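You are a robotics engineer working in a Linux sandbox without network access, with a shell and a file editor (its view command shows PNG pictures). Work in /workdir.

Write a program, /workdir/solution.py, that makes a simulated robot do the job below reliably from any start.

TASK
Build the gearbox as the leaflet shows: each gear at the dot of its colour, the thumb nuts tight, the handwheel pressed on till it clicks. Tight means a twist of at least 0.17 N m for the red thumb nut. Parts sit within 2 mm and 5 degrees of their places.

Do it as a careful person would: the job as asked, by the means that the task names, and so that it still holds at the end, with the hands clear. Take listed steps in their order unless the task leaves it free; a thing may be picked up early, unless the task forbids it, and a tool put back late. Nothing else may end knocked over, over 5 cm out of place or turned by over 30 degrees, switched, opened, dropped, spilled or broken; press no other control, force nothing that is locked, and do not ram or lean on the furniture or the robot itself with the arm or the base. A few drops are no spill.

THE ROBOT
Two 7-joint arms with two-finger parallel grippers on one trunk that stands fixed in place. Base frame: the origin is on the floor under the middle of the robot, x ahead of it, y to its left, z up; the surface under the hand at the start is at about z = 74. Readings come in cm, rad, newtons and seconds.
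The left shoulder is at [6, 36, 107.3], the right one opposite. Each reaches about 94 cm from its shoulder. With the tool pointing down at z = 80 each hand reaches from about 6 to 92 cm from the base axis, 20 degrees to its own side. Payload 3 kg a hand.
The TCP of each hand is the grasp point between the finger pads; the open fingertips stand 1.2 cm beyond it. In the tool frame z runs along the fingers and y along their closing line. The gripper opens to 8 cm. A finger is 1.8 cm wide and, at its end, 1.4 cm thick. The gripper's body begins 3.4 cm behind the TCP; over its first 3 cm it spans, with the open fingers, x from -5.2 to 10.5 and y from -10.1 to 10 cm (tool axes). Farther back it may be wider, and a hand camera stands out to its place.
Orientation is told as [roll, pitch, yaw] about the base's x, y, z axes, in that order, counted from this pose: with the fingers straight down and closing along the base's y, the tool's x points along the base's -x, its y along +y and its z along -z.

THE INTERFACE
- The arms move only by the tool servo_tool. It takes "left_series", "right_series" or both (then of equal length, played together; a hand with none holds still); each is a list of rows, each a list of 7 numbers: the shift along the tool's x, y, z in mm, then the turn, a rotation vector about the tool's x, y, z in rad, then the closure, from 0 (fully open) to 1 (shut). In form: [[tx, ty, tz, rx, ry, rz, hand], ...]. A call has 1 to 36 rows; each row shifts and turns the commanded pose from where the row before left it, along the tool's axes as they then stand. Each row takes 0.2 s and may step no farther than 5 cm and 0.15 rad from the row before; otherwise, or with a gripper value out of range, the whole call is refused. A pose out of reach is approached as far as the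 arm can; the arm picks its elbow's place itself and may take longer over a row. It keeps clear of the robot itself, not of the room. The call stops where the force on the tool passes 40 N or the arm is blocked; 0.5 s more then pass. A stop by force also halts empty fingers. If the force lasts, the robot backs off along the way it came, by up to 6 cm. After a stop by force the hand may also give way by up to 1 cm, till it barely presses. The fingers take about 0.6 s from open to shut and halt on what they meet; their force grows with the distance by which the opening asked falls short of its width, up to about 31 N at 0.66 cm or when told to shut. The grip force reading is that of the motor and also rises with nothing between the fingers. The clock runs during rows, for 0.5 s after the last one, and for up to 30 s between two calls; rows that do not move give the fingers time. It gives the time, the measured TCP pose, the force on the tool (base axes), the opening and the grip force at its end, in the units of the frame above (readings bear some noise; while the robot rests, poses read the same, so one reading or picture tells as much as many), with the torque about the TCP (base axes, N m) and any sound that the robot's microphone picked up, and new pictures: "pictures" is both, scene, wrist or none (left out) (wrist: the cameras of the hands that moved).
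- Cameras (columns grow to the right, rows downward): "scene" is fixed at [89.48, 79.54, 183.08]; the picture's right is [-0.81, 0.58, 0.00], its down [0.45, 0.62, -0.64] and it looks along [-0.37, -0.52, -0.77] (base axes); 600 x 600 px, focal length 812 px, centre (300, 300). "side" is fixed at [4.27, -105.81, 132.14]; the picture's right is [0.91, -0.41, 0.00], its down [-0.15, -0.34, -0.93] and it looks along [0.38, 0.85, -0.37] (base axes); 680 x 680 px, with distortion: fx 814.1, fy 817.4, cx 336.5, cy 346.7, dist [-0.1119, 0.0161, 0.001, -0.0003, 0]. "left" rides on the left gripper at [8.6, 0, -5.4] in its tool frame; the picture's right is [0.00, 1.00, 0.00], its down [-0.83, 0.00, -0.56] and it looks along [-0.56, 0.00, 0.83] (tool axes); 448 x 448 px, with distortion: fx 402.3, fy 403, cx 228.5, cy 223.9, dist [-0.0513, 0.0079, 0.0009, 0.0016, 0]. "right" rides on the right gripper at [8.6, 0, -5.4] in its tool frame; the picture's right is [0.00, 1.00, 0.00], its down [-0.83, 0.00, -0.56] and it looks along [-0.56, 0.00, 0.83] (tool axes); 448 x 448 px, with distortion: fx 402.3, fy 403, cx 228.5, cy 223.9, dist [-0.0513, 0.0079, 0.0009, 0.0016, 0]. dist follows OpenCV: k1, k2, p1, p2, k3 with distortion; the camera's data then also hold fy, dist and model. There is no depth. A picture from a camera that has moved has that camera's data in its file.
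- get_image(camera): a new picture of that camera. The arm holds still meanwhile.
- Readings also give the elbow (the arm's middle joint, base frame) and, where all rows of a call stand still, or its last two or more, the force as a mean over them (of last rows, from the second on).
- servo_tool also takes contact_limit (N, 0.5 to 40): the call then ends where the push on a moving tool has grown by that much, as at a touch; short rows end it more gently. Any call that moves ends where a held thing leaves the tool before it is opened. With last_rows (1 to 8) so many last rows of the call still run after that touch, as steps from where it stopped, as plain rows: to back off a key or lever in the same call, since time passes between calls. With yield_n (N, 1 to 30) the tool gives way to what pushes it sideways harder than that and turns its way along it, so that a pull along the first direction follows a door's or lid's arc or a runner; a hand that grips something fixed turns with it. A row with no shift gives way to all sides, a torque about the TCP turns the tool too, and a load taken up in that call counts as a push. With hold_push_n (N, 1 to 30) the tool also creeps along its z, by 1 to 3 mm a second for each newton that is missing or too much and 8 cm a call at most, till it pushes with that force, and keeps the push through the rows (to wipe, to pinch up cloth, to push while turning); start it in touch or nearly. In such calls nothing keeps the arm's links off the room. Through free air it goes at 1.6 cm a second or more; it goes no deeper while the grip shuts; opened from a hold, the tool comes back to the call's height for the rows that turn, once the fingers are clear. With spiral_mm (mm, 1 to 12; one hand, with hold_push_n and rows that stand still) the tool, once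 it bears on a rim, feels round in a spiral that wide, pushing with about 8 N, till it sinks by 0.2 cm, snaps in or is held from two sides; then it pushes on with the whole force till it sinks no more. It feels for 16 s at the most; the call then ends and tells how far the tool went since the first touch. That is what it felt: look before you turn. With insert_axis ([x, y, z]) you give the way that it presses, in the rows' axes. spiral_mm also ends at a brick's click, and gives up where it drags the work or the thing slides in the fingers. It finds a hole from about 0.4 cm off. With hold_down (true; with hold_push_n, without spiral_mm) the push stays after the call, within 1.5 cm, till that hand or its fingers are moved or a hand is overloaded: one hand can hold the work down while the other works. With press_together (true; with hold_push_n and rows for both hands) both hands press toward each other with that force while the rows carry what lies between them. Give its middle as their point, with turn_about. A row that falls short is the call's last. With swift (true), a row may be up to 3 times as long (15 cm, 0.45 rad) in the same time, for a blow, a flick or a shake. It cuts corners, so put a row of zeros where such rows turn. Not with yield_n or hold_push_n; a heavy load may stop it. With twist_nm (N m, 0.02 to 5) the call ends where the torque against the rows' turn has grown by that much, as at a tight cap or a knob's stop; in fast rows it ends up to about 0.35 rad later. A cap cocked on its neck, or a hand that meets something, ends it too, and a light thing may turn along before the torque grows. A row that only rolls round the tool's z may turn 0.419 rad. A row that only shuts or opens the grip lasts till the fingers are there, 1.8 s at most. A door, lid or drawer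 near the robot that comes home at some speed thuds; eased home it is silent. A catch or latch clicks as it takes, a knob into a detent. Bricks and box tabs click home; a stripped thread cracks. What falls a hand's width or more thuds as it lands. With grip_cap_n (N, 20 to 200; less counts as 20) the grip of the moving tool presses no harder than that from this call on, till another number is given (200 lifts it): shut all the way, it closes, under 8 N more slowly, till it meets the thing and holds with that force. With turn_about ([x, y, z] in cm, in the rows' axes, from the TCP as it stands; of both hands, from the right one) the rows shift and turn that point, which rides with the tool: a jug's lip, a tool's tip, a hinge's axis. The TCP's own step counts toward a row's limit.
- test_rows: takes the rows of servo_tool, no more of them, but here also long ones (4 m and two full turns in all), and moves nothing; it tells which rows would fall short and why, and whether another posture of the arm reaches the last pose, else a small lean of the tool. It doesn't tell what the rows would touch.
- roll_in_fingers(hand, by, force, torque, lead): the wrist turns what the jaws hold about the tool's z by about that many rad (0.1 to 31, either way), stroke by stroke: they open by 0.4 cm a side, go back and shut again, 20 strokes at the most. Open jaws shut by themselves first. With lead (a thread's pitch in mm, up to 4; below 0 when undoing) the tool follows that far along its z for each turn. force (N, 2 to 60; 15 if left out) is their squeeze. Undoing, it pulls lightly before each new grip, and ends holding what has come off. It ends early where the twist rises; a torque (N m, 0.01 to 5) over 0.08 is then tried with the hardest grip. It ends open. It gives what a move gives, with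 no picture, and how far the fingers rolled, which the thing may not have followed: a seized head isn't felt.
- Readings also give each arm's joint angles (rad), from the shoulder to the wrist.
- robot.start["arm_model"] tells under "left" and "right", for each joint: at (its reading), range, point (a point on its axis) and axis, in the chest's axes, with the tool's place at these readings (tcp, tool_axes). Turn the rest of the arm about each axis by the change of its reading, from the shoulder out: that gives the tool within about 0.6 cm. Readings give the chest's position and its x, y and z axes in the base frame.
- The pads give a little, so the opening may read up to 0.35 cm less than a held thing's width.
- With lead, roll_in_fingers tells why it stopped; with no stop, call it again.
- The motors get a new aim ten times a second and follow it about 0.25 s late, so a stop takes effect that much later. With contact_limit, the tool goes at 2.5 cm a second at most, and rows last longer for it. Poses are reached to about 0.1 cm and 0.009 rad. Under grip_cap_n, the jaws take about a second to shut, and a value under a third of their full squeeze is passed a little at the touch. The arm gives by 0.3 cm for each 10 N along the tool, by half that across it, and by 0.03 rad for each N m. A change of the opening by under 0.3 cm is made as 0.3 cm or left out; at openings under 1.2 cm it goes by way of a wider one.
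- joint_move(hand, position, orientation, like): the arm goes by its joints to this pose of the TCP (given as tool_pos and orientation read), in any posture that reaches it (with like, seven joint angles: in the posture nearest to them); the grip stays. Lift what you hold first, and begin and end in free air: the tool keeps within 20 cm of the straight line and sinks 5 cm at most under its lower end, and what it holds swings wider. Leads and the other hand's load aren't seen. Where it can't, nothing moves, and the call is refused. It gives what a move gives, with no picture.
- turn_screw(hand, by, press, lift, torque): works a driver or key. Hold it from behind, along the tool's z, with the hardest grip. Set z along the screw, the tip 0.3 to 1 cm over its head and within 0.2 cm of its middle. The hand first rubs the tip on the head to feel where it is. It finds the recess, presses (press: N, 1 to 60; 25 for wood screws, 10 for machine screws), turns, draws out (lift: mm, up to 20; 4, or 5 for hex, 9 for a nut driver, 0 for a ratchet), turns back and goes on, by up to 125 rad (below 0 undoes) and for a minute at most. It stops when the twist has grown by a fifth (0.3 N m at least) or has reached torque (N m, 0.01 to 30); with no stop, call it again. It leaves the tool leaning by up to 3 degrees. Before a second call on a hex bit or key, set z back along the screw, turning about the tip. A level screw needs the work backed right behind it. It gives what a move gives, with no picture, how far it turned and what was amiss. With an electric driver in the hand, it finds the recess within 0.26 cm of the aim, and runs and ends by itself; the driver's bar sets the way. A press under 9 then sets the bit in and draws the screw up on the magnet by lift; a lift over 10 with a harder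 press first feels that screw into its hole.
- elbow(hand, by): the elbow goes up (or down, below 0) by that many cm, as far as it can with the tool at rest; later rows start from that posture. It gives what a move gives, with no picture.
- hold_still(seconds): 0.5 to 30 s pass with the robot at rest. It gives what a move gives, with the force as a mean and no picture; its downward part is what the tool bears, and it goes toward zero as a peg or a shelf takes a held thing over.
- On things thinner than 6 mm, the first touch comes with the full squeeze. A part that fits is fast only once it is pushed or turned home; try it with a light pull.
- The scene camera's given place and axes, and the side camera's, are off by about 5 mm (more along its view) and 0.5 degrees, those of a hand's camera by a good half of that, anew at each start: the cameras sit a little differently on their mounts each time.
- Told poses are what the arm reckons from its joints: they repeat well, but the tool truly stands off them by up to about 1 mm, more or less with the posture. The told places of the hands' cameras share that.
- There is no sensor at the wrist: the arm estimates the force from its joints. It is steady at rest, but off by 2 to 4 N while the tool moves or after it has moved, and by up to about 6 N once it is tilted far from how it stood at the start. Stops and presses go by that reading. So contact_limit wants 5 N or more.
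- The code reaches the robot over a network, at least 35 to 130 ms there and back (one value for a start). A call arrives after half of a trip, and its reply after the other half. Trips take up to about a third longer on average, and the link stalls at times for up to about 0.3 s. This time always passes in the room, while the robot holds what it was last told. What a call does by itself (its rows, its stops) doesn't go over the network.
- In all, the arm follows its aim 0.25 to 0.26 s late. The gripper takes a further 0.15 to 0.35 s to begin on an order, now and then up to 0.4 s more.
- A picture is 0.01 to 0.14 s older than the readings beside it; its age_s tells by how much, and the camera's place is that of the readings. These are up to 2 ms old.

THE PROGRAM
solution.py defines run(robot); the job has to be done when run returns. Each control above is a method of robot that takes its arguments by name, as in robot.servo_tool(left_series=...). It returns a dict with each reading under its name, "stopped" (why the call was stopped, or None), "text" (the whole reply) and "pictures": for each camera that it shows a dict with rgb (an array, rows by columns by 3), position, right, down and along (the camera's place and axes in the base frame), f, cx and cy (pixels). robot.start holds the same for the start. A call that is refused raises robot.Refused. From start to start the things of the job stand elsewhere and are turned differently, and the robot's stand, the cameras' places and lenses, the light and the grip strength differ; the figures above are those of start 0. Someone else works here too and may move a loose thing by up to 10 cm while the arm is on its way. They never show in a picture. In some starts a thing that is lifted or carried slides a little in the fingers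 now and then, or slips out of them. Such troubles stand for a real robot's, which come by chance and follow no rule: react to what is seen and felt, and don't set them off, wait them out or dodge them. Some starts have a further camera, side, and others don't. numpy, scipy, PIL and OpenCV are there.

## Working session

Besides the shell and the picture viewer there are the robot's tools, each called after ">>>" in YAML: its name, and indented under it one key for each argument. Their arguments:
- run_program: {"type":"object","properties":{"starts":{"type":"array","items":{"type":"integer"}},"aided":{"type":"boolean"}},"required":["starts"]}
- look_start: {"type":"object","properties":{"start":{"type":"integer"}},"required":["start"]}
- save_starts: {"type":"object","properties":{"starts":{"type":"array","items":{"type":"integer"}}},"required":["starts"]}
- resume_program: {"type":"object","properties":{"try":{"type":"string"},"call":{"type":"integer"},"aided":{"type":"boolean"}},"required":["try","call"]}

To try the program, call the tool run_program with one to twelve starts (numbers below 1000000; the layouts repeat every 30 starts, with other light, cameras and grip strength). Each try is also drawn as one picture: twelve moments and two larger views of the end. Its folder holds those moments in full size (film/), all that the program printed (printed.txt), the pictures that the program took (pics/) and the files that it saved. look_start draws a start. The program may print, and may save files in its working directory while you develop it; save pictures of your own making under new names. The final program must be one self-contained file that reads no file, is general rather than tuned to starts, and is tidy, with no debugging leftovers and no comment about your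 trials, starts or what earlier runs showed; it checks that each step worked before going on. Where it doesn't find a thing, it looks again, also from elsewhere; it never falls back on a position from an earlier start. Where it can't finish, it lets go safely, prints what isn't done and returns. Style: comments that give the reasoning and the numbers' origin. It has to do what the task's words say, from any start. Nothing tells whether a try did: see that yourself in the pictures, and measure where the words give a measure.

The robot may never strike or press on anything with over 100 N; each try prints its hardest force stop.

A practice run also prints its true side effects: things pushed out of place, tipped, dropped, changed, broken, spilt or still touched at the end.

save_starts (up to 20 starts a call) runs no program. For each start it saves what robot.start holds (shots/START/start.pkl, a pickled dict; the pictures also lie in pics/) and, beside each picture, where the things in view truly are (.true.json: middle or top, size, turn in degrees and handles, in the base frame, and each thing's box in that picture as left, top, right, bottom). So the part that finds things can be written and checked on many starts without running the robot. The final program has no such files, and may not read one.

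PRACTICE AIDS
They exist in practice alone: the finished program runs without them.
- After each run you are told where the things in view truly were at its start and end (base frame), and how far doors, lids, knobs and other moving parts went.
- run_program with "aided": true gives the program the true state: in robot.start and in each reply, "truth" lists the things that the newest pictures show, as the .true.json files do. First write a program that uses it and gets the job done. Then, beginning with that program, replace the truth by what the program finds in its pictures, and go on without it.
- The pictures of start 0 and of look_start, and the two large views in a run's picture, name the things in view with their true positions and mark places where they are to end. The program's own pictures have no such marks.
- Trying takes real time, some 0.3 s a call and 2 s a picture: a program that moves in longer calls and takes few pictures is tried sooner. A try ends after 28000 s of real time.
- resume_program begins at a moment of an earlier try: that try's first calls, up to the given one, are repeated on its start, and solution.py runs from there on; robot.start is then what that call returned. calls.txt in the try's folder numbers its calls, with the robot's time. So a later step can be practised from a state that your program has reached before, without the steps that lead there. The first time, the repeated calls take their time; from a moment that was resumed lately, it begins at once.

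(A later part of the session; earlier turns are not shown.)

```bash
cd /workdir && cat src/20_view.py src/25_find.py
```

```text
# ---------------------------------------------------------------- pictures

# Colours are told apart in the plane (log R/G, log B/G), which shade hardly changes.
# Each camera's cast is taken out by moving the bench's wood to WOOD; greys then lie at 0.
WOOD = np.array([0.15, -0.28])
PAINTS = {  # hue from, hue to (degrees in that plane), least strength
    "red": (-20, 25, 0.45), "seal": (-22, 35, 0.33), "blue": (100, 155, 0.33),
    "teal": (160, 196, 0.33), "green": (198, 245, 0.33), "yellow": (255, 288, 0.80),
    "orange": (296, 338, 0.80)}
FINE = 3  # silhouettes are drawn this many times finer than the pixels


def chroma_of(rgb):
    soft = np.log(cv2.GaussianBlur(rgb.astype(np.float32), (0, 0), 0.7) + 8)
    return soft[..., [0, 2]] - soft[..., 1:2]


def sample(image, pixels):
    """Bilinear values at a two-dimensional array of pixel positions."""
    return cv2.remap(image, pixels.astype(np.float32), None, cv2.INTER_LINEAR)


class Eye:
    """A hand camera: its pose in the tool's frame and the colour it sees the bench in."""

    def __init__(self, picture, tool):
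        axes = np.array([picture[name] for name in ("right", "down", "along")]).T
        self.mount = inverse(tool) @ pose(picture["position"], turn(turn_of(axes)))
        self.wood = WOOD

    def balance(self, views):
        """Takes the commonest woody colour in views of the bench for its wood."""
        seen = np.concatenate([chroma_of(view.rgb)[::4, ::4].reshape(-1, 2) for view in views])
        self.wood = np.median(seen[norm(seen - WOOD, axis=1) < 0.2], 0)


class View:
    """One picture, with the tool's pose and the jaws' opening at that moment."""

    def __init__(self, eye, picture, tool, opening):
        self.eye, self.tool, self.opening = eye, tool, opening
        self.rgb = np.asarray(picture["rgb"])
        self.focal = np.array([picture["f"], picture.get("fy", picture["f"])])
        self.centre = np.array([picture["cx"], picture["cy"]])
        self.lens = np.array(picture.get("dist", np.zeros(5)), float)
        self.size = np.array(self.rgb.shape[1::-1])
        self.masks, self.labelled = {}, {}

    @property
    def camera(self):
        return self.tool @ self.eye.mount

    def from_tool(self):
        """The same picture with the tool's frame for the world, to measure what is held."""
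        view = copy(self)
        view.tool = np.eye(4)
        return view

    def bend(self, local):
        """Pixels of points given in the camera's own frame."""
        flat = local[..., :2] / np.maximum(local[..., 2:], 0.5)
        x, y = np.moveaxis(np.clip(flat, -8, 8), -1, 0)
        k1, k2, p1, p2, k3 = self.lens
        r = np.minimum(x * x + y * y, 1.0)  # the lens model only holds within the picture
        gain = 1 + r * (k1 + r * (k2 + r * k3))
        return np.stack([x * gain + 2 * p1 * x * y + p2 * (r + 2 * x * x),
                         y * gain + 2 * p2 * x * y + p1 * (r + 2 * y * y)],
                        -1) * self.focal + self.centre

    def project(self, points):
        return self.bend(apply(inverse(self.camera), points))

    def ray(self, pixel):
        flat = (np.asarray(pixel, float) - self.centre) / self.focal
        straight = cv2.undistortPoints(flat.reshape(1, 1, 2), np.eye(3), self.lens)
        return self.camera[:3, :3] @ unit(np.r_[straight.ravel(), 1])

    def hit(self, pixel, height):
        """Where a pixel's ray meets a level plane."""
        origin, ray = self.camera[:3, 3], self.ray(pixel)
        return origin + ray * (height - origin[2]) / min(ray[2], -0.02)

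    @cached_property
    def clear(self):
        """1 where the picture shows the room: off the border and the fingers."""
        free = np.zeros(self.rgb.shape[:2], np.uint8)
        free[3:-3, 3:-3] = 1
        for low, high in finger_boxes(self.opening):
            corners = np.array(list(product(*zip(low - 0.08, high + 0.08))))
            pixels = self.project(apply(self.tool, corners)).astype(np.int32)
            cv2.fillConvexPoly(free, cv2.convexHull(pixels), 0)
        return free

    def sees(self, pixels):
        return sample(self.clear, np.reshape(pixels, (-1, 1, 2))).ravel() > 0

    def mask(self, colour):
        """How surely each pixel has that colour, from 0 to 1."""
        if colour not in self.masks:
            a, b = np.moveaxis(chroma_of(self.rgb) - self.eye.wood + WOOD, -1, 0)
            toward_wood = (a * WOOD[0] + b * WOOD[1]) / (WOOD @ WOOD)  # grey 0, bench 1
            if colour in PAINTS:
                first, last, least = PAINTS[colour]
                hue = (np.degrees(np.arctan2(b, a)) - first) % 360
                sure = (hue < last - first) * (0.5 + (np.hypot(a, b) - least) / 0.2)
            else:
                plain = np.hypot(a - toward_wood * WOOD[0], b - toward_wood * WOOD[1]) < 0.16
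                low, high = {"grey": (-1.0, 0.55), "bench": (0.55, 1.3), "rack": (1.3, 2.6)}[colour]
                sure = plain * (0.5 + np.minimum(toward_wood - low, high - toward_wood) / 0.3)
            self.masks[colour] = np.clip(sure, 0, 1).astype(np.float32)
        return self.masks[colour]

    def patches(self, colour):
        """The connected patches of a colour: label picture, areas and centres (0 is none)."""
        if colour not in self.labelled:
            solid = (self.mask(colour) > 0.5) * self.clear
            _, labels, stats, centres = cv2.connectedComponentsWithStats(solid)
            self.labelled[colour] = labels.astype(np.uint16), stats[:, 4], centres
        return self.labelled[colour]

    def silhouette(self, shape, T, colour):
        """Draws a shape at pose T. Gives the fine canvas and its corner pixel, or None."""
        to_camera = inverse(self.camera) @ T
        drawn = [[self.bend(apply(to_camera, ring)) for ring in prism]
                 for prism in shape.prisms[colour]]
        every = np.concatenate([ring.reshape(-1, 2) for prism in drawn for ring in prism])
        corner = np.maximum(np.floor(every.min(0)) - 2, 0)
        extent = np.minimum(every.max(0) + 3, self.size) - corner
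        if extent.min() < 3:
            return None
        canvas = np.zeros((extent[::-1] * FINE).astype(int), np.uint8)
        for prism in drawn:
            rings = [np.round((ring - corner) * FINE * 16).astype(np.int32) for ring in prism]
            for end in range(len(rings[0])):
                cv2.fillPoly(canvas, [ring[end] for ring in rings], 1, shift=4)
            for ring in rings if len(rings[0]) == 2 else ():
                beside = np.roll(ring, 1, axis=1)
                for wall in np.stack([ring[0], ring[1], beside[1], beside[0]], 1):
                    cv2.fillConvexPoly(canvas, wall, 1, shift=4)
        insert = shape.facing_insert(inverse(to_camera)[:3, 3])
        if len(insert):
            ring = (self.bend(apply(to_camera, insert)) - corner) * FINE * 16
            cv2.fillPoly(canvas, [np.round(ring).astype(np.int32)], 0, shift=4)
        return canvas, corner

    def outline(self, shape, T, colour):
        """The visible silhouette: pixels, outward normals and the part's points there."""
        drawing = self.silhouette(shape, T, colour)
        pixels, normals = [np.zeros((0, 2))], [np.zeros((0, 2))]
        if drawing:
            contours = cv2.findContours(drawing[0], cv2.RETR_LIST, cv2.CHAIN_APPROX_NONE)[0]
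            step = max(2 * FINE, sum(map(len, contours)) // 300)
            for line in (c[:, 0] for c in contours if len(c) > 6 * FINE):
                along = (np.roll(line, -4, 0) - np.roll(line, 4, 0))[::step]
                pixels.append(line[::step] / FINE + drawing[1])
                normals.append(unit(np.c_[-along[:, 1], along[:, 0]].astype(float)))
        pixels, normals = np.concatenate(pixels), np.concatenate(normals)
        if len(pixels):
            shown = self.sees(pixels + 2 * normals) & self.sees(pixels - 2 * normals)
            pixels, normals = pixels[shown], normals[shown]
        own = np.r_[shape.walls[colour], shape.facing_insert((inverse(T) @ self.camera)[:3, 3])]
        return pixels, normals, own[cKDTree(self.project(apply(T, own))).query(pixels)[1]]

    def edges(self, colour, pixels, normals, reach):
        """How far out along each normal the colour ends (px), and whether it does."""
        steps = np.arange(-reach - 2, reach + 2) + 0.5
        profile = sample(self.mask(colour), pixels[:, None] + steps[:, None] * normals[:, None])
        pairs = (profile[:, 1:] + profile[:, :-1]) / 2
        drop, offsets = pairs[:, :-2] - pairs[:, 2:], np.arange(-reach, reach + 1.0)
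        best = np.argmax(drop - 0.3 * np.abs(offsets) / reach, 1)
        found, offset = drop[np.arange(len(best)), best] > 0.45, offsets[best]
        # To a fraction of a pixel: where the two sides' colours are mixed half and half.
        # Mere darkening of the outer colour counts little, as shadows lie along edges.
        steps = offset[:, None] + np.linspace(-2.25, 2.25, 10)
        strip = sample(self.rgb, pixels[:, None] + steps[..., None] * normals[:, None]) * 1.0
        inner, outer = strip[:, :2].mean(1), strip[:, -2:].mean(1)
        change = inner - outer
        gauge = change - 0.85 * unit(outer) * np.sum(change * unit(outer), 1, keepdims=True)
        share = np.einsum("nsc,nc->ns", strip - outer[:, None], gauge)
        share /= np.maximum(np.sum(change * gauge, 1, keepdims=True), 1.0)
        return offset - 2.5 + 0.5 * np.clip(share, 0, 1).sum(1), found


# ---------------------------------------------------------------- fitting shapes to pictures

def nudged(T, step, pivot):
    """T shifted by step[:3] and turned by step[3:] about one of its points (base axes)."""
    centre = apply(T, pivot)
    return pose(centre + step[:3], turn(step[3:])) @ pose(-centre) @ T


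def fit(shape, T, views, spread, reaches=(12, 8, 5, 3, 2, 2), mount_spread=None):
    """Moves pose T till the shape's outline lies on the colour edges of all the views.

    spread tells how far T may be off in each of its six ways. Edges are sought ever
    nearer (reaches, px), so that hidden stretches drop out. With mount_spread the
    camera's place on the hand is fitted as well.
    """
    eye = views[0].eye
    first_mount = eye.mount
    scale = np.r_[spread, np.zeros(6) if mount_spread is None else mount_spread]
    x = np.zeros(12)  # the change so far, in units of scale

    def state(x):
        step = x * scale
        return nudged(T, step[:6], shape.middle), first_mount @ pose(step[6:9], turn(step[9:]))

    for reach in reaches:
        now = state(x)
        trials = [state(x + 1e-3 * way) for way in np.eye(12)[scale > 0]]
        slopes, misses = [], []
        for view, colour in product(views, shape.prisms):
            pixels, normals, own = view.outline(shape, now[0], colour)
            if len(pixels) < 4:
                continue
            offset, found = view.edges(colour, pixels, normals, reach)
            spots = np.array([view.bend(apply(inverse(view.tool @ mount) @ part, own))
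                              for part, mount in [now] + trials])
            slopes.append(np.sum((spots[1:] - spots[0]) * normals, -1).T[found] / 1e-3)
            misses.append(offset[found])
        if not slopes:
            break
        slopes, misses = np.concatenate(slopes), np.concatenate(misses)
        step = np.zeros(len(trials))
        for _ in range(4):  # Tukey's weights; neighbouring points share their errors
            off = (misses - slopes @ step) / (reach + 1.0)
            weight = np.clip(1 - off ** 2, 0, 1) ** 2 / (0.5 * reach) ** 2
            step = np.linalg.solve(slopes.T @ (slopes * weight[:, None]) + np.eye(len(step)),
                                   slopes.T @ (misses * weight) - x[scale > 0])
        x[scale > 0] += step
        eye.mount = state(x)[1]
    return state(x)[0]


def match(shape, T, views, slack=1.0):
    """The share of the outline in view that has a colour edge within about slack px."""
    marks = [np.zeros(0)]
    for view, colour in product(views, shape.prisms):
        pixels, normals, _ = view.outline(shape, T, colour)
        if len(pixels) >= 4:
            offset, found = view.edges(colour, pixels, normals, int(2 * slack + 1))
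            marks.append(found * np.exp(-0.5 * (offset / slack) ** 2))
    marks = np.concatenate(marks)
    return marks.sum() / max(len(marks), 12)


def overlap(shape, T, views):
    """Common area of the silhouette and the coloured patches it lies on, over their union."""
    common = either = 0
    for view, colour in product(views, shape.prisms):
        drawing = view.silhouette(shape, T, colour)
        if drawing:
            coarse, (u, v) = drawing[0][::FINE, ::FINE], drawing[1].astype(int)
            drawn = np.zeros(view.clear.shape, bool)
            drawn[v:v + coarse.shape[0], u:u + coarse.shape[1]] = coarse
            drawn &= view.clear > 0
            labels, areas = view.patches(colour)[:2]
            under = np.bincount(labels[drawn], minlength=len(areas))[1:]
            common += under.sum()
            # A patch that runs on into something else costs half the silhouette at most.
            either += drawn.sum() + min((areas[1:] - under)[under > 0].sum(), drawn.sum() / 2)
    return common / max(either, 1)

# ---------------------------------------------------------------- finding things

FREE = [0.6, 0.6, 0.6, 0.2, 0.2, 0.3]  # spreads for fit(): any way,
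LEVEL = [0.6, 0.6, 0.6, 0, 0, 0.3]  # and staying upright
LIKELY = 0.58  # real parts have a likeness of 0.7 to 0.95, look-alikes of 0.5 at most


def showing(views, point, most=4):
    """The nearest views that have a point well inside the picture."""
    around = np.array([[0, 0], [14, 0], [-14, 0], [0, 14], [0, -14]])
    views = [view for view in views if view.sees(view.project(point) + around).all()]
    return sorted(views, key=lambda view: norm(view.camera[:3, 3] - point))[:most]


def spots_of(view, colour, area, height):
    """Centre pixels of the patches that would have that area (cm2) at that height."""
    _, areas, centres = view.patches(colour)
    for size, centre in zip(areas[1:], centres[1:]):
        if size > 12:
            local = apply(inverse(view.camera), view.hit(centre, height))
            if area[0] < size * local[2] ** 3 / norm(local) / view.focal.prod() < area[1]:
                yield centre


def find_base(views):
    """The base's pose from its three dots in a row, and how well they match."""
    best, height = (None, 0), BENCH_Z + BLOCK_TOP
    for view in views:
        dots = [[view.hit(p, height) for p in spots_of(view, colour, (0.2, 1.3), height)]
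                for colour in POCKETS]
        for blue, yellow, orange in product(*dots):
            if abs(norm(orange - blue) - 7.7) < 0.7 and norm(blue + orange - 2 * yellow) < 0.6:
                T = upright(yellow, heading(orange - blue)) @ pose([0, -3.6, -BLOCK_TOP])
                near = showing(views, yellow)
                T = fit(BASE, T, near, LEVEL, (8, 5, 3))
                best = max(best, (T, match(BASE, T, near, 3) * len(near)), key=lambda b: b[1])
    return best[0]


def sightings(kind, views):
    """Points over the bench where rays to patches of a kind's colour and size cross."""
    rays = [(view.camera[:3, 3], view.ray(centre)) for view in views
            for centre in spots_of(view, kind.colour, kind.area, BENCH_Z + 2)]
    crossings = []
    for (a, u), (b, v) in combinations(rays, 2):
        if norm(a - b) > 3 and u @ v < 0.995:
            s, t = np.linalg.lstsq(np.c_[u, -v], b - a, rcond=None)[0]
            gap, point = norm(a + s * u - b - t * v), (a + s * u + b + t * v) / 2
            if gap < 0.5 + 0.25 * kind.shape.radius and -1 < point[2] - BENCH_Z < 9:
                crossings.append(point)
    while crossings:
        near = norm(np.array(crossings)[:, None] - crossings, axis=2) < 0.7 * kind.shape.radius
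        group = near[near.sum(1).argmax()]
        yield np.median(np.array(crossings)[group], 0)
        crossings = [point for point, used in zip(crossings, group) if not used]


def polish(kind, T, views, spread=FREE):
    """Fits a nearly right pose, trying each phase of the teeth or lobes."""
    pitch = 2 * np.pi / kind.order if kind.order > 2 else 0
    poses = [fit(kind.shape, T @ upright([0, 0, 0], pitch * share), views, spread, (4, 3, 2, 2))
             for share in ((0, 1 / 3, -1 / 3) if pitch else (0,))]
    return max(poses, key=lambda T: match(kind.shape, T, views))


def likeness(kind, T, views):
    return (overlap(kind.shape, T, views) + match(kind.shape, T, views, 1.5)) / 2


def recognise(kind, point, views):
    """The pose of a part whose middle is near point, however it lies, and its likeness."""
    shape, guesses = kind.shape, []
    spins = np.arange(0, 360 / kind.order, 18) if kind.order in (1, 2) else [0]
    for lean in kind.leans:
        ways = np.arange(0, 360, 45) if lean % 180 else [0]
        for way, spin in product(ways, spins[::4] if lean % 180 else spins):
            axes = turn(UP * rad(way)) @ turn(EY * rad(lean)) @ turn(UP * rad(spin))
            guesses.append(pose(point, axes) @ pose(-shape.middle))
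    guesses.sort(key=lambda T: -overlap(shape, T, views[:2]))
    # Standing up and standing on its head look much alike, so both always get a full fit.
    plain = [next((T for T in guesses if T[2, 2] * sign > 0.99), None) for sign in (1, -1)]
    tried = [T for T in plain if T is not None] + [T for T in guesses if abs(T[2, 2]) < 0.99][:4]
    reach = int(np.clip(3 * shape.radius, 8, 24))
    spread = LEVEL if kind is BEARING else np.multiply(FREE, [2, 2, 2, 1, 1, 1])
    poses = [fit(shape, T, views, spread, (reach, reach, reach // 2, 4)) for T in tried]
    poses.sort(key=lambda T: -likeness(kind, T, views))
    poses = [polish(kind, T, views, spread) for T in poses[:2]]
    best = max(poses, key=lambda T: likeness(kind, T, views))
    if kind is SPACER and best[2, 2] < 0:  # its two ends are alike
        best = best @ pose(2 * shape.middle, turn(EX * np.pi))
    if lean_of(best) < rad(2 if kind is PLATE else 5):
        best = fit(shape, straightened(best, shape.middle), views, LEVEL, (3, 2, 2))
    return best, likeness(kind, best, views)


def find_parts(kind, views, allowed):
    """The parts of a kind that the views show at places that pass allowed(point)."""
    found = []
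    for point in filter(allowed, sightings(kind, views)):
        near = showing(views, point, 3)
        if len(near) > 1 and all(norm(point - thing.middle) > 1.2 for _, thing in found):
            T, score = recognise(kind, point, near)
            thing = Thing(kind.shape, T, kind)
            if score > LIKELY and all(norm(thing.middle - other.middle) > 1.2 for _, other in found):
                found.append((score, thing))
    return [thing for _, thing in sorted(found, key=lambda pair: -pair[0])]


def straightened(T, pivot):
    return nudged(T, np.r_[0, 0, 0, swing(T[:3, 2], UP)], pivot)


class Plan:
    """The views' colour masks laid over a level plane, nearer views counting more."""

    CELL = 0.25

    def __init__(self, views, height):
        self.corner = np.array([10, -80, height])
        self.points = self.corner + self.CELL * np.moveaxis(np.mgrid[:420, :640, :1], 0, -1)[:, :, 0]
        pixels = [view.project(self.points).astype(np.float32) for view in views]
        weights = [sample(view.clear, p) / norm(self.points - view.camera[:3, 3], axis=-1) ** 4
                   for view, p in zip(views, pixels)]
        self.share = {colour: np.float32(sum(
            sample(view.mask(colour), p) * w for view, p, w in zip(views, pixels, weights))
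            / (sum(weights) + 1e-12)) for colour in ("bench", "rack", "grey")}

    def cells(self, points):
        index = np.round((np.asarray(points) - self.corner)[..., :2] / self.CELL).astype(int)
        return tuple(np.moveaxis(np.clip(index, 0, np.array(self.points.shape[:2]) - 1), -1, 0))

    def search(self, layer, ring, yaws):
        """The pose at which a ring holds most of a layer and has least of it just outside."""
        half = int(norm(ring, axis=1).max() / self.CELL) + 6
        best = (-np.inf, None)
        for yaw in yaws:
            inside = np.zeros((2 * half + 1,) * 2, np.uint8)
            turned = ring @ turn(UP * yaw)[:2, :2].T / self.CELL + half
            cv2.fillPoly(inside, [np.round(turned[:, ::-1]).astype(np.int32)], 1)
            outside = cv2.dilate(inside, np.ones((11, 11))) - inside
            score = cv2.filter2D(layer, -1, inside / inside.sum() - outside / outside.sum(),
                                 borderType=cv2.BORDER_CONSTANT)
            place = self.points[np.unravel_index(score.argmax(), score.shape)]
            best = max(best, (score.max(), upright([*place[:2], BENCH_Z], yaw)), key=lambda b: b[0])
        return best


def find_racks(views):
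    """The wooden racks that the parts came on; they are darker than the bench."""
    plan = Plan(views, BENCH_Z + RACK_TOP / 2)
    layer = plan.share["rack"].copy()
    for shape in RACKS:
        ring = shape.prisms["rack"][0][0][0, :, :2]
        score, T = plan.search(layer, ring, rad(np.arange(0, 180, 5)))
        if score > 0.25:
            T = fit(shape, T, showing(views, T[:3, 3]), [1, 1, 0, 0, 0, 0.1], (8, 5, 3, 2))
            local = apply(inverse(T), plan.points)
            layer[(np.abs(local[..., :2]) < ring.max(0) + 0.5).all(-1)] = 0
            yield Thing(shape, T)


def find_leaflet(views, base):
    """The leaflet, by its lower edge: a grey band 42 cm long with bench before it."""
    plan = Plan(views, BENCH_Z + 0.3)
    layer = cv2.morphologyEx(plan.share["grey"], cv2.MORPH_OPEN, np.ones((5, 5)))
    local = apply(inverse(base), plan.points)
    layer[(np.abs(local[..., :2]) < [11.5, 5.9]).all(-1) | (plan.points[..., 0] < base[0, 3])] = 0
    before = np.roll(plan.share["bench"], 6, axis=0)  # 1.5 cm nearer to the robot
    score, T = plan.search(layer * before, mirrored([(0.6, 21)]), rad(np.arange(-40, 41, 2)))
    if score < 0.25:
        return None
    T = T @ pose([-0.6, 0, 0]) @ LEAFLET_SLOPE
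    T = fit(LEAFLET, T, showing(views, T[:3, 3]), [1, 1, 0, 0, 0, 0.03], (12, 8, 5, 3))
    return Thing(LEAFLET, T)
```

```bash
cd /workdir && cat src/30_arm.py src/40_bench.py
```

```text
# ---------------------------------------------------------------- the arms

class Trouble(Exception):
    """A step did not work; the text says what was seen or felt."""


class Link:
    """Calls the robot's controls and keeps the latest readings."""

    def __init__(self, robot):
        self.robot, self.readings = robot, robot.start

    def call(self, control, **arguments):
        self.readings = getattr(self.robot, control)(**arguments)
        return self.readings


def tool_axes(yaw, pitch=0.0):
    """Fingers down, camera behind them as seen along yaw; pitch lifts the camera."""
    return turn(UP * yaw) @ turn(EY * pitch) @ DOWN


class Arm:
    def __init__(self, link, name):
        self.link, self.name, self.side = link, name, 1 if name == "left" else -1
        start = link.readings
        model = start["arm_model"][name]
        chest = pose(start["chest position"], np.array(start["chest axes"]).T)
        self.first_joints, self.limits = np.array(model["at"]), np.array(model["range"])
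        self.pivots = apply(chest, model["point"])
        self.axes = unit(np.array(model["axis"]) @ chest[:3, :3].T)
        self.first_tool = chest @ pose(model["tcp"], np.array(model["tool_axes"]).T)
        self.eye = Eye(start["pictures"][name], self.tool)
        self.closure = 0.0
        self.load, self.grasp = None, None  # the thing it holds, and its pose in the tool

    def reading(self, what):
        return np.array(self.link.readings[f"{self.name}_{what}"], float)

    @property
    def tool(self):
        axes = Rotation.from_euler("xyz", self.reading("orientation")).as_matrix() @ DOWN
        return pose(self.reading("tool_pos"), axes)

    @property
    def opening(self):
        return float(self.reading("grip_width"))

    def bearing_to(self, point):
        return heading(point - self.pivots[0])

    def forward(self, joints):
        """The tool's pose at these joint angles, with the joints' pivots and axes."""
        T, pivots, axes = np.eye(4), [], []
        for pivot, axis, angle in zip(self.pivots, self.axes, joints - self.first_joints):
            pivots.append(apply(T, pivot))
            axes.append(T[:3, :3] @ axis)
            spin = turn(axis * angle)
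            T = T @ pose(pivot - spin @ pivot, spin)
        return T @ self.first_tool, np.array(pivots), np.array(axes)

    def solve(self, T):
        """Joint angles for a tool pose with the elbow straight up; None if out of reach."""
        way = self.bearing_to(T[:3, 3])
        level = turn(swing(T[:3, 2], -UP)) @ T[:3, :3] @ DOWN
        middle = self.limits.mean(1)
        roll = middle[6] + wrap(self.side * (heading(level[:, 0]) - way) - middle[6])
        joints = np.array([-self.side * way, 0.4, 0, 1.8, 0, 0.94, roll])
        for _ in range(20):
            now, pivots, axes = self.forward(joints)
            miss = np.r_[(T[:3, 3] - now[:3, 3]) / 50, turn_of(T[:3, :3] @ now[:3, :3].T)]
            if np.abs(miss).max() < 2e-4:
                return joints if self.room_in(joints) > 0.05 else None
            slopes = np.vstack([np.cross(axes, now[:3, 3] - pivots).T / 50, axes.T])
            slopes[:, 2] = 0  # the third joint would lean the elbow
            step = np.linalg.solve(slopes.T @ slopes + 1e-4 * np.eye(7), slopes.T @ miss)
            joints = joints + step * min(1, 0.4 / np.abs(step).max())
        return None

    def room_in(self, joints):
        """How far the joints are from their limits. A nearly straight elbow counts as one."""
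        return min(np.min(joints - self.limits[:, 0]), np.min(self.limits[:, 1] - joints),
                   joints[3] - 0.62)

    def rows(self, *poses, step=2.5):
        """Rows that lead the tool in straight lines through the poses."""
        rows, last = [], self.tool
        for goal in poses:
            first, shift = last, goal[:3, 3] - last[:3, 3]
            spin = turn_of(goal[:3, :3] @ last[:3, :3].T)
            count = int(max(norm(shift) / step, norm(spin) / 0.12)) + 1
            for share in np.arange(1, count + 1) / count:
                now = pose(first[:3, 3] + share * shift, turn(share * spin) @ first[:3, :3])
                change, last = inverse(last) @ now, now
                rows.append([*10 * change[:3, 3], *turn_of(change[:3, :3]), self.closure])
        return rows

    def still(self, count):
        return [[0.0] * 6 + [self.closure]] * count

    def servo(self, rows, **options):
        """Plays rows; gives the reason if they were stopped."""
        for first in range(0, len(rows), 36):
            series = {f"{self.name}_series": np.array(rows[first:first + 36], float).tolist()}
            stopped = self.link.call("servo_tool", **series, **options)["stopped"]
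            if stopped:
                return stopped
        return None

    def move(self, *poses, step=2.5, **options):
        return self.servo(self.rows(*poses, step=step), **options)

    def jump(self, T, joints):
        """Goes by the joints, which also puts the elbow back up."""
        angles = Rotation.from_matrix(T[:3, :3] @ DOWN).as_euler("xyz")
        return self.link.call("joint_move", hand=self.name, position=T[:3, 3].tolist(),
                              orientation=angles.tolist(), like=joints.tolist())["stopped"]

    def set_jaws(self, opening, **options):
        self.closure = float(np.clip(1 - opening / 8, 0, 1))
        self.servo(self.still(1), **options)

    def look(self):
        picture = self.link.robot.get_image(camera=self.name)["pictures"][self.name]
        return View(self.eye, picture, self.tool, self.opening)

# ---------------------------------------------------------------- the bench and ways over it

HAND_BOXES = [  # in the tool's frame: palm, the block on its back, camera, stalk, wrist
    ([-3.1, -10.2, -10.5], [3.1, 10.2, -3.4]), ([-5.3, -2.2, -8.6], [-3.0, 2.2, -3.9]),
    ([6.5, -2.2, -9.0], [10.7, 2.2, -4.1]), ([3.0, -1.2, -10.5], [8.0, 1.2, -5.5]),
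    ([-6.5, -6.5, -28.0], [6.5, 6.5, -10.5])]
CORNERS = np.array(list(product((0, 1), repeat=3)))
CRUISE = BENCH_Z + 15  # a carried gear then passes over the finished gearbox


def gaps(boxes, tool, cloud):
    """Each box's distance from the bench top and a cloud of points (below 0: overlap)."""
    low, high = np.array(boxes, float).transpose(1, 0, 2)[:, :, None]
    over_bench = apply(tool, low + CORNERS * (high - low))[..., 2].min(1) - BENCH_Z
    local = apply(inverse(tool), cloud)
    local = local[np.all((local > low.min(0) - 3) & (local < high.max(0) + 3), axis=1)]
    outside = np.maximum(low - local, local - high)
    apart = norm(np.maximum(outside, 0), axis=2) + np.minimum(outside.max(2), 0)
    return np.minimum(apart.min(1, initial=3.0), over_bench)


def clearance(tool, opening, cloud):
    """The room round the fingers and round the rest of the hand."""
    each = gaps([*finger_boxes(opening), *HAND_BOXES], tool, cloud)
    return each[:6].min(), each[6:].min()


def backed(tool, distance):
    return tool @ pose([0, 0, -distance])


class Bench:
    """What is known to stand on the bench, and how the arms get about between it."""

    def __init__(self, robot):
        self.link = Link(robot)
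        self.arms = [Arm(self.link, name) for name in ("left", "right")]
        self.things, self.base, self.leaflet, self.plan = [], None, None, None
        self.working = None

    def cloud(self, near=None, without=()):
        clouds = [thing.cloud for thing in self.things if thing not in without
                  and all(thing is not arm.load for arm in self.arms)]
        cloud = np.concatenate([np.zeros((0, 3)), *clouds])
        return cloud if near is None else cloud[norm((cloud - near)[:, :2], axis=1) < 24]

    def room(self, arm, tool, cloud):
        """The least gap round the hand and what it carries."""
        boxes = [*finger_boxes(arm.opening), *HAND_BOXES]
        if arm.load:
            own = apply(arm.grasp, arm.load.shape.cloud)
            boxes.append((own.min(0), own.max(0)))
        return gaps(boxes, tool, cloud).min()

    def route(self, arm, goal):
        """Up, across by the joints, and down: the lowest such way that is clear."""
        cloud, here = self.cloud(), arm.tool
        need = min(2.0, self.room(arm, here, cloud) - 0.2, self.room(arm, goal, cloud) - 0.2)
        for height in (0, CRUISE, CRUISE + 6, CRUISE + 12, CRUISE + 19):
            top, over = (raised(T, max(0.0, height - T[2, 3])) for T in (here, goal))
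            first, last = arm.solve(top) if height else arm.reading("joint angles"), arm.solve(over)
            if first is None or last is None:
                continue
            count = int(np.abs(last - first).max() / 0.05) + 2
            way = [arm.forward(joints)[0] for joints in np.linspace(first, last, count)]
            way += [raised(T, rise) for T, end in ((here, top), (goal, over))
                    for rise in np.arange(0, end[2, 3] - T[2, 3], 2.0)]
            if all(self.room(arm, T, cloud) >= need for T in way):
                return top, over, last
        raise Trouble(f"no clear way for the {arm.name} hand")

    def travel(self, arm, goal):
        """Takes a hand through free air, after the other one has got out of the way."""
        if self.working not in (None, arm):
            self.park(self.working)
        self.working = arm
        top, over, joints = self.route(arm, goal)
        stopped = top[2, 3] > arm.tool[2, 3] + 0.2 and arm.move(top)
        stopped = stopped or self.swing_to(arm, over, joints)
        stopped = stopped or over[2, 3] > goal[2, 3] + 0.05 and arm.move(goal)
        if stopped:
            raise Trouble(f"the {arm.name} hand was stopped on its way: {stopped}")

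    def swing_to(self, arm, goal, joints, splits=3):
        """A joint move; the robot refuses wide arcs, so those are made in halves."""
        try:
            return arm.jump(goal, joints)
        except self.link.robot.Refused as refusal:
            if not splits:
                raise Trouble(f"the {arm.name} arm can't go there: {refusal}") from None
        half = (arm.reading("joint angles") + joints) / 2
        return (self.swing_to(arm, arm.forward(half)[0], half, splits - 1)
                or self.swing_to(arm, goal, joints, splits - 1))

    def park(self, arm):
        self.travel(arm, pose([36, 52 * arm.side, BENCH_Z + 34], tool_axes(0)))
        self.working = None

    # ------------------------------------------------------------ looking

    @staticmethod
    def aimed(arm, point, way, slope, distance):
        """The tool's pose at which its camera looks at point, along way and down by slope."""
        along = arm.eye.mount[:3, 2]
        axes = tool_axes(way, slope - np.arcsin(along[2]))
        return pose(point - axes @ (arm.eye.mount[:3, 3] + distance * along), axes)

    def view(self, arm, point, way, slope=rad(52), distance=20.0, subject=None):
        """Takes a picture of a point, from as near the wished-for side as there is room."""
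        cloud, others = self.cloud(point), self.cloud(point, [subject])
        others = others[others[:, 2] > point[2]] - point
        options = []
        for aside, steeper, farther in product((0, 20, -20, 40, -40, 65, -65), (0, 12, -12, 24),
                                               (0, 4, 9)):
            T = self.aimed(arm, point, way + rad(aside), slope + rad(steeper), distance + farther)
            sight = unit(apply(T, arm.eye.mount[:3, 3]) - point)
            hidden = np.any(norm(np.cross(others, sight), axis=1) < 1.0) and subject is not None
            options.append((abs(aside) / 20 + abs(steeper) / 12 + farther / 4 + 3 * hidden, T))
        for _, T in sorted(options, key=lambda option: option[0]):
            if arm.solve(T) is not None and self.room(arm, T, cloud) > 2.0:
                self.travel(arm, T)
                return arm.look()
        raise Trouble(f"the {arm.name} camera can't get a view of {np.round(point)}")

    def sweep(self, shift=(0, 0)):
        """Overlapping pictures of the whole bench, from over the height of the leaflet."""
        views = []
        for arm, columns in zip(self.arms, ((52, 34, 16), (-38, -20, -2))):
            for number, y in enumerate(columns):
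                for x in (54, 38, 22)[::-1 if number % 2 else 1]:
                    T = self.aimed(arm, np.r_[np.add([x, y], shift), BENCH_Z + 40], 0, rad(70), 0)
                    if arm.solve(T) is not None:
                        self.travel(arm, T)
                        views.append(arm.look())
        return views

    def survey(self):
        """Finds the fixed things, calibrates both cameras on the base, and lists the parts."""
        for arm in self.arms:
            arm.move(raised(arm.tool, max(0.0, BENCH_Z + 34 - arm.tool[2, 3])))
        self.park(self.arms[1])
        views = self.sweep()
        for arm in self.arms:
            arm.eye.balance([view for view in views if view.eye is arm.eye])
        base = find_base(views)
        if base is None:
            views += self.sweep((8, 9))
            base = find_base(views)
        if base is None:
            raise Trouble("the base's three dots are nowhere to be seen")
        self.base, self.leaflet = Thing(BASE, base), find_leaflet(views, base)
        self.things = [self.base, *filter(None, [self.leaflet])]
        for arm in self.arms[::-1]:
            self.calibrate(arm)
        self.things += find_racks(views)
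        self.plan = Plan(views, BENCH_Z)
        for kind in KINDS:
            self.things += find_parts(kind, views, self.open_to_parts)[:kind.count]

    def open_to_parts(self, point):
        """False on and behind the leaflet, whose drawings have the parts' colours."""
        if self.leaflet is None:
            return True
        _, along, before = apply(inverse(self.leaflet.pose), point)
        return abs(along) > 23 or before > 1.0

    def calibrate(self, arm):
        """Finds how the camera sits on the hand, from views of the dots from all round."""
        dots = apply(self.base.pose, [0, 3.6, BLOCK_TOP])
        way, views = arm.bearing_to(dots), []
        for aside, slope, distance, offset in (
                (0, 56, 28, (-5, 6)), (0, 56, 28, (-5, -6)), (0, 36, 24, (0, 0)),
                (0, 76, 20, (0, 0)), (65, 56, 20, (3, 0)), (30, 56, 18, (-2, 0)),
                (-35, 56, 18, (2, 0)), (-80, 56, 20, (-2, 0))):
            looking = way + arm.side * rad(aside)
            point = dots + turn(UP * looking) @ [*offset, 0]
            views.append(self.view(arm, point, looking, rad(slope), distance))
        self.base.pose = fit(BASE, self.base.pose, views, [1, 1, 0.1, 0, 0, 0.1],
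                             (14, 10, 6, 4, 3, 2, 2), [0.3, 0.3, 0.3, 0.01, 0.01, 0.01])
        if match(BASE, self.base.pose, views, 1.5) < 0.5:
            raise Trouble(f"the {arm.name} camera's pictures of the base don't agree")
```

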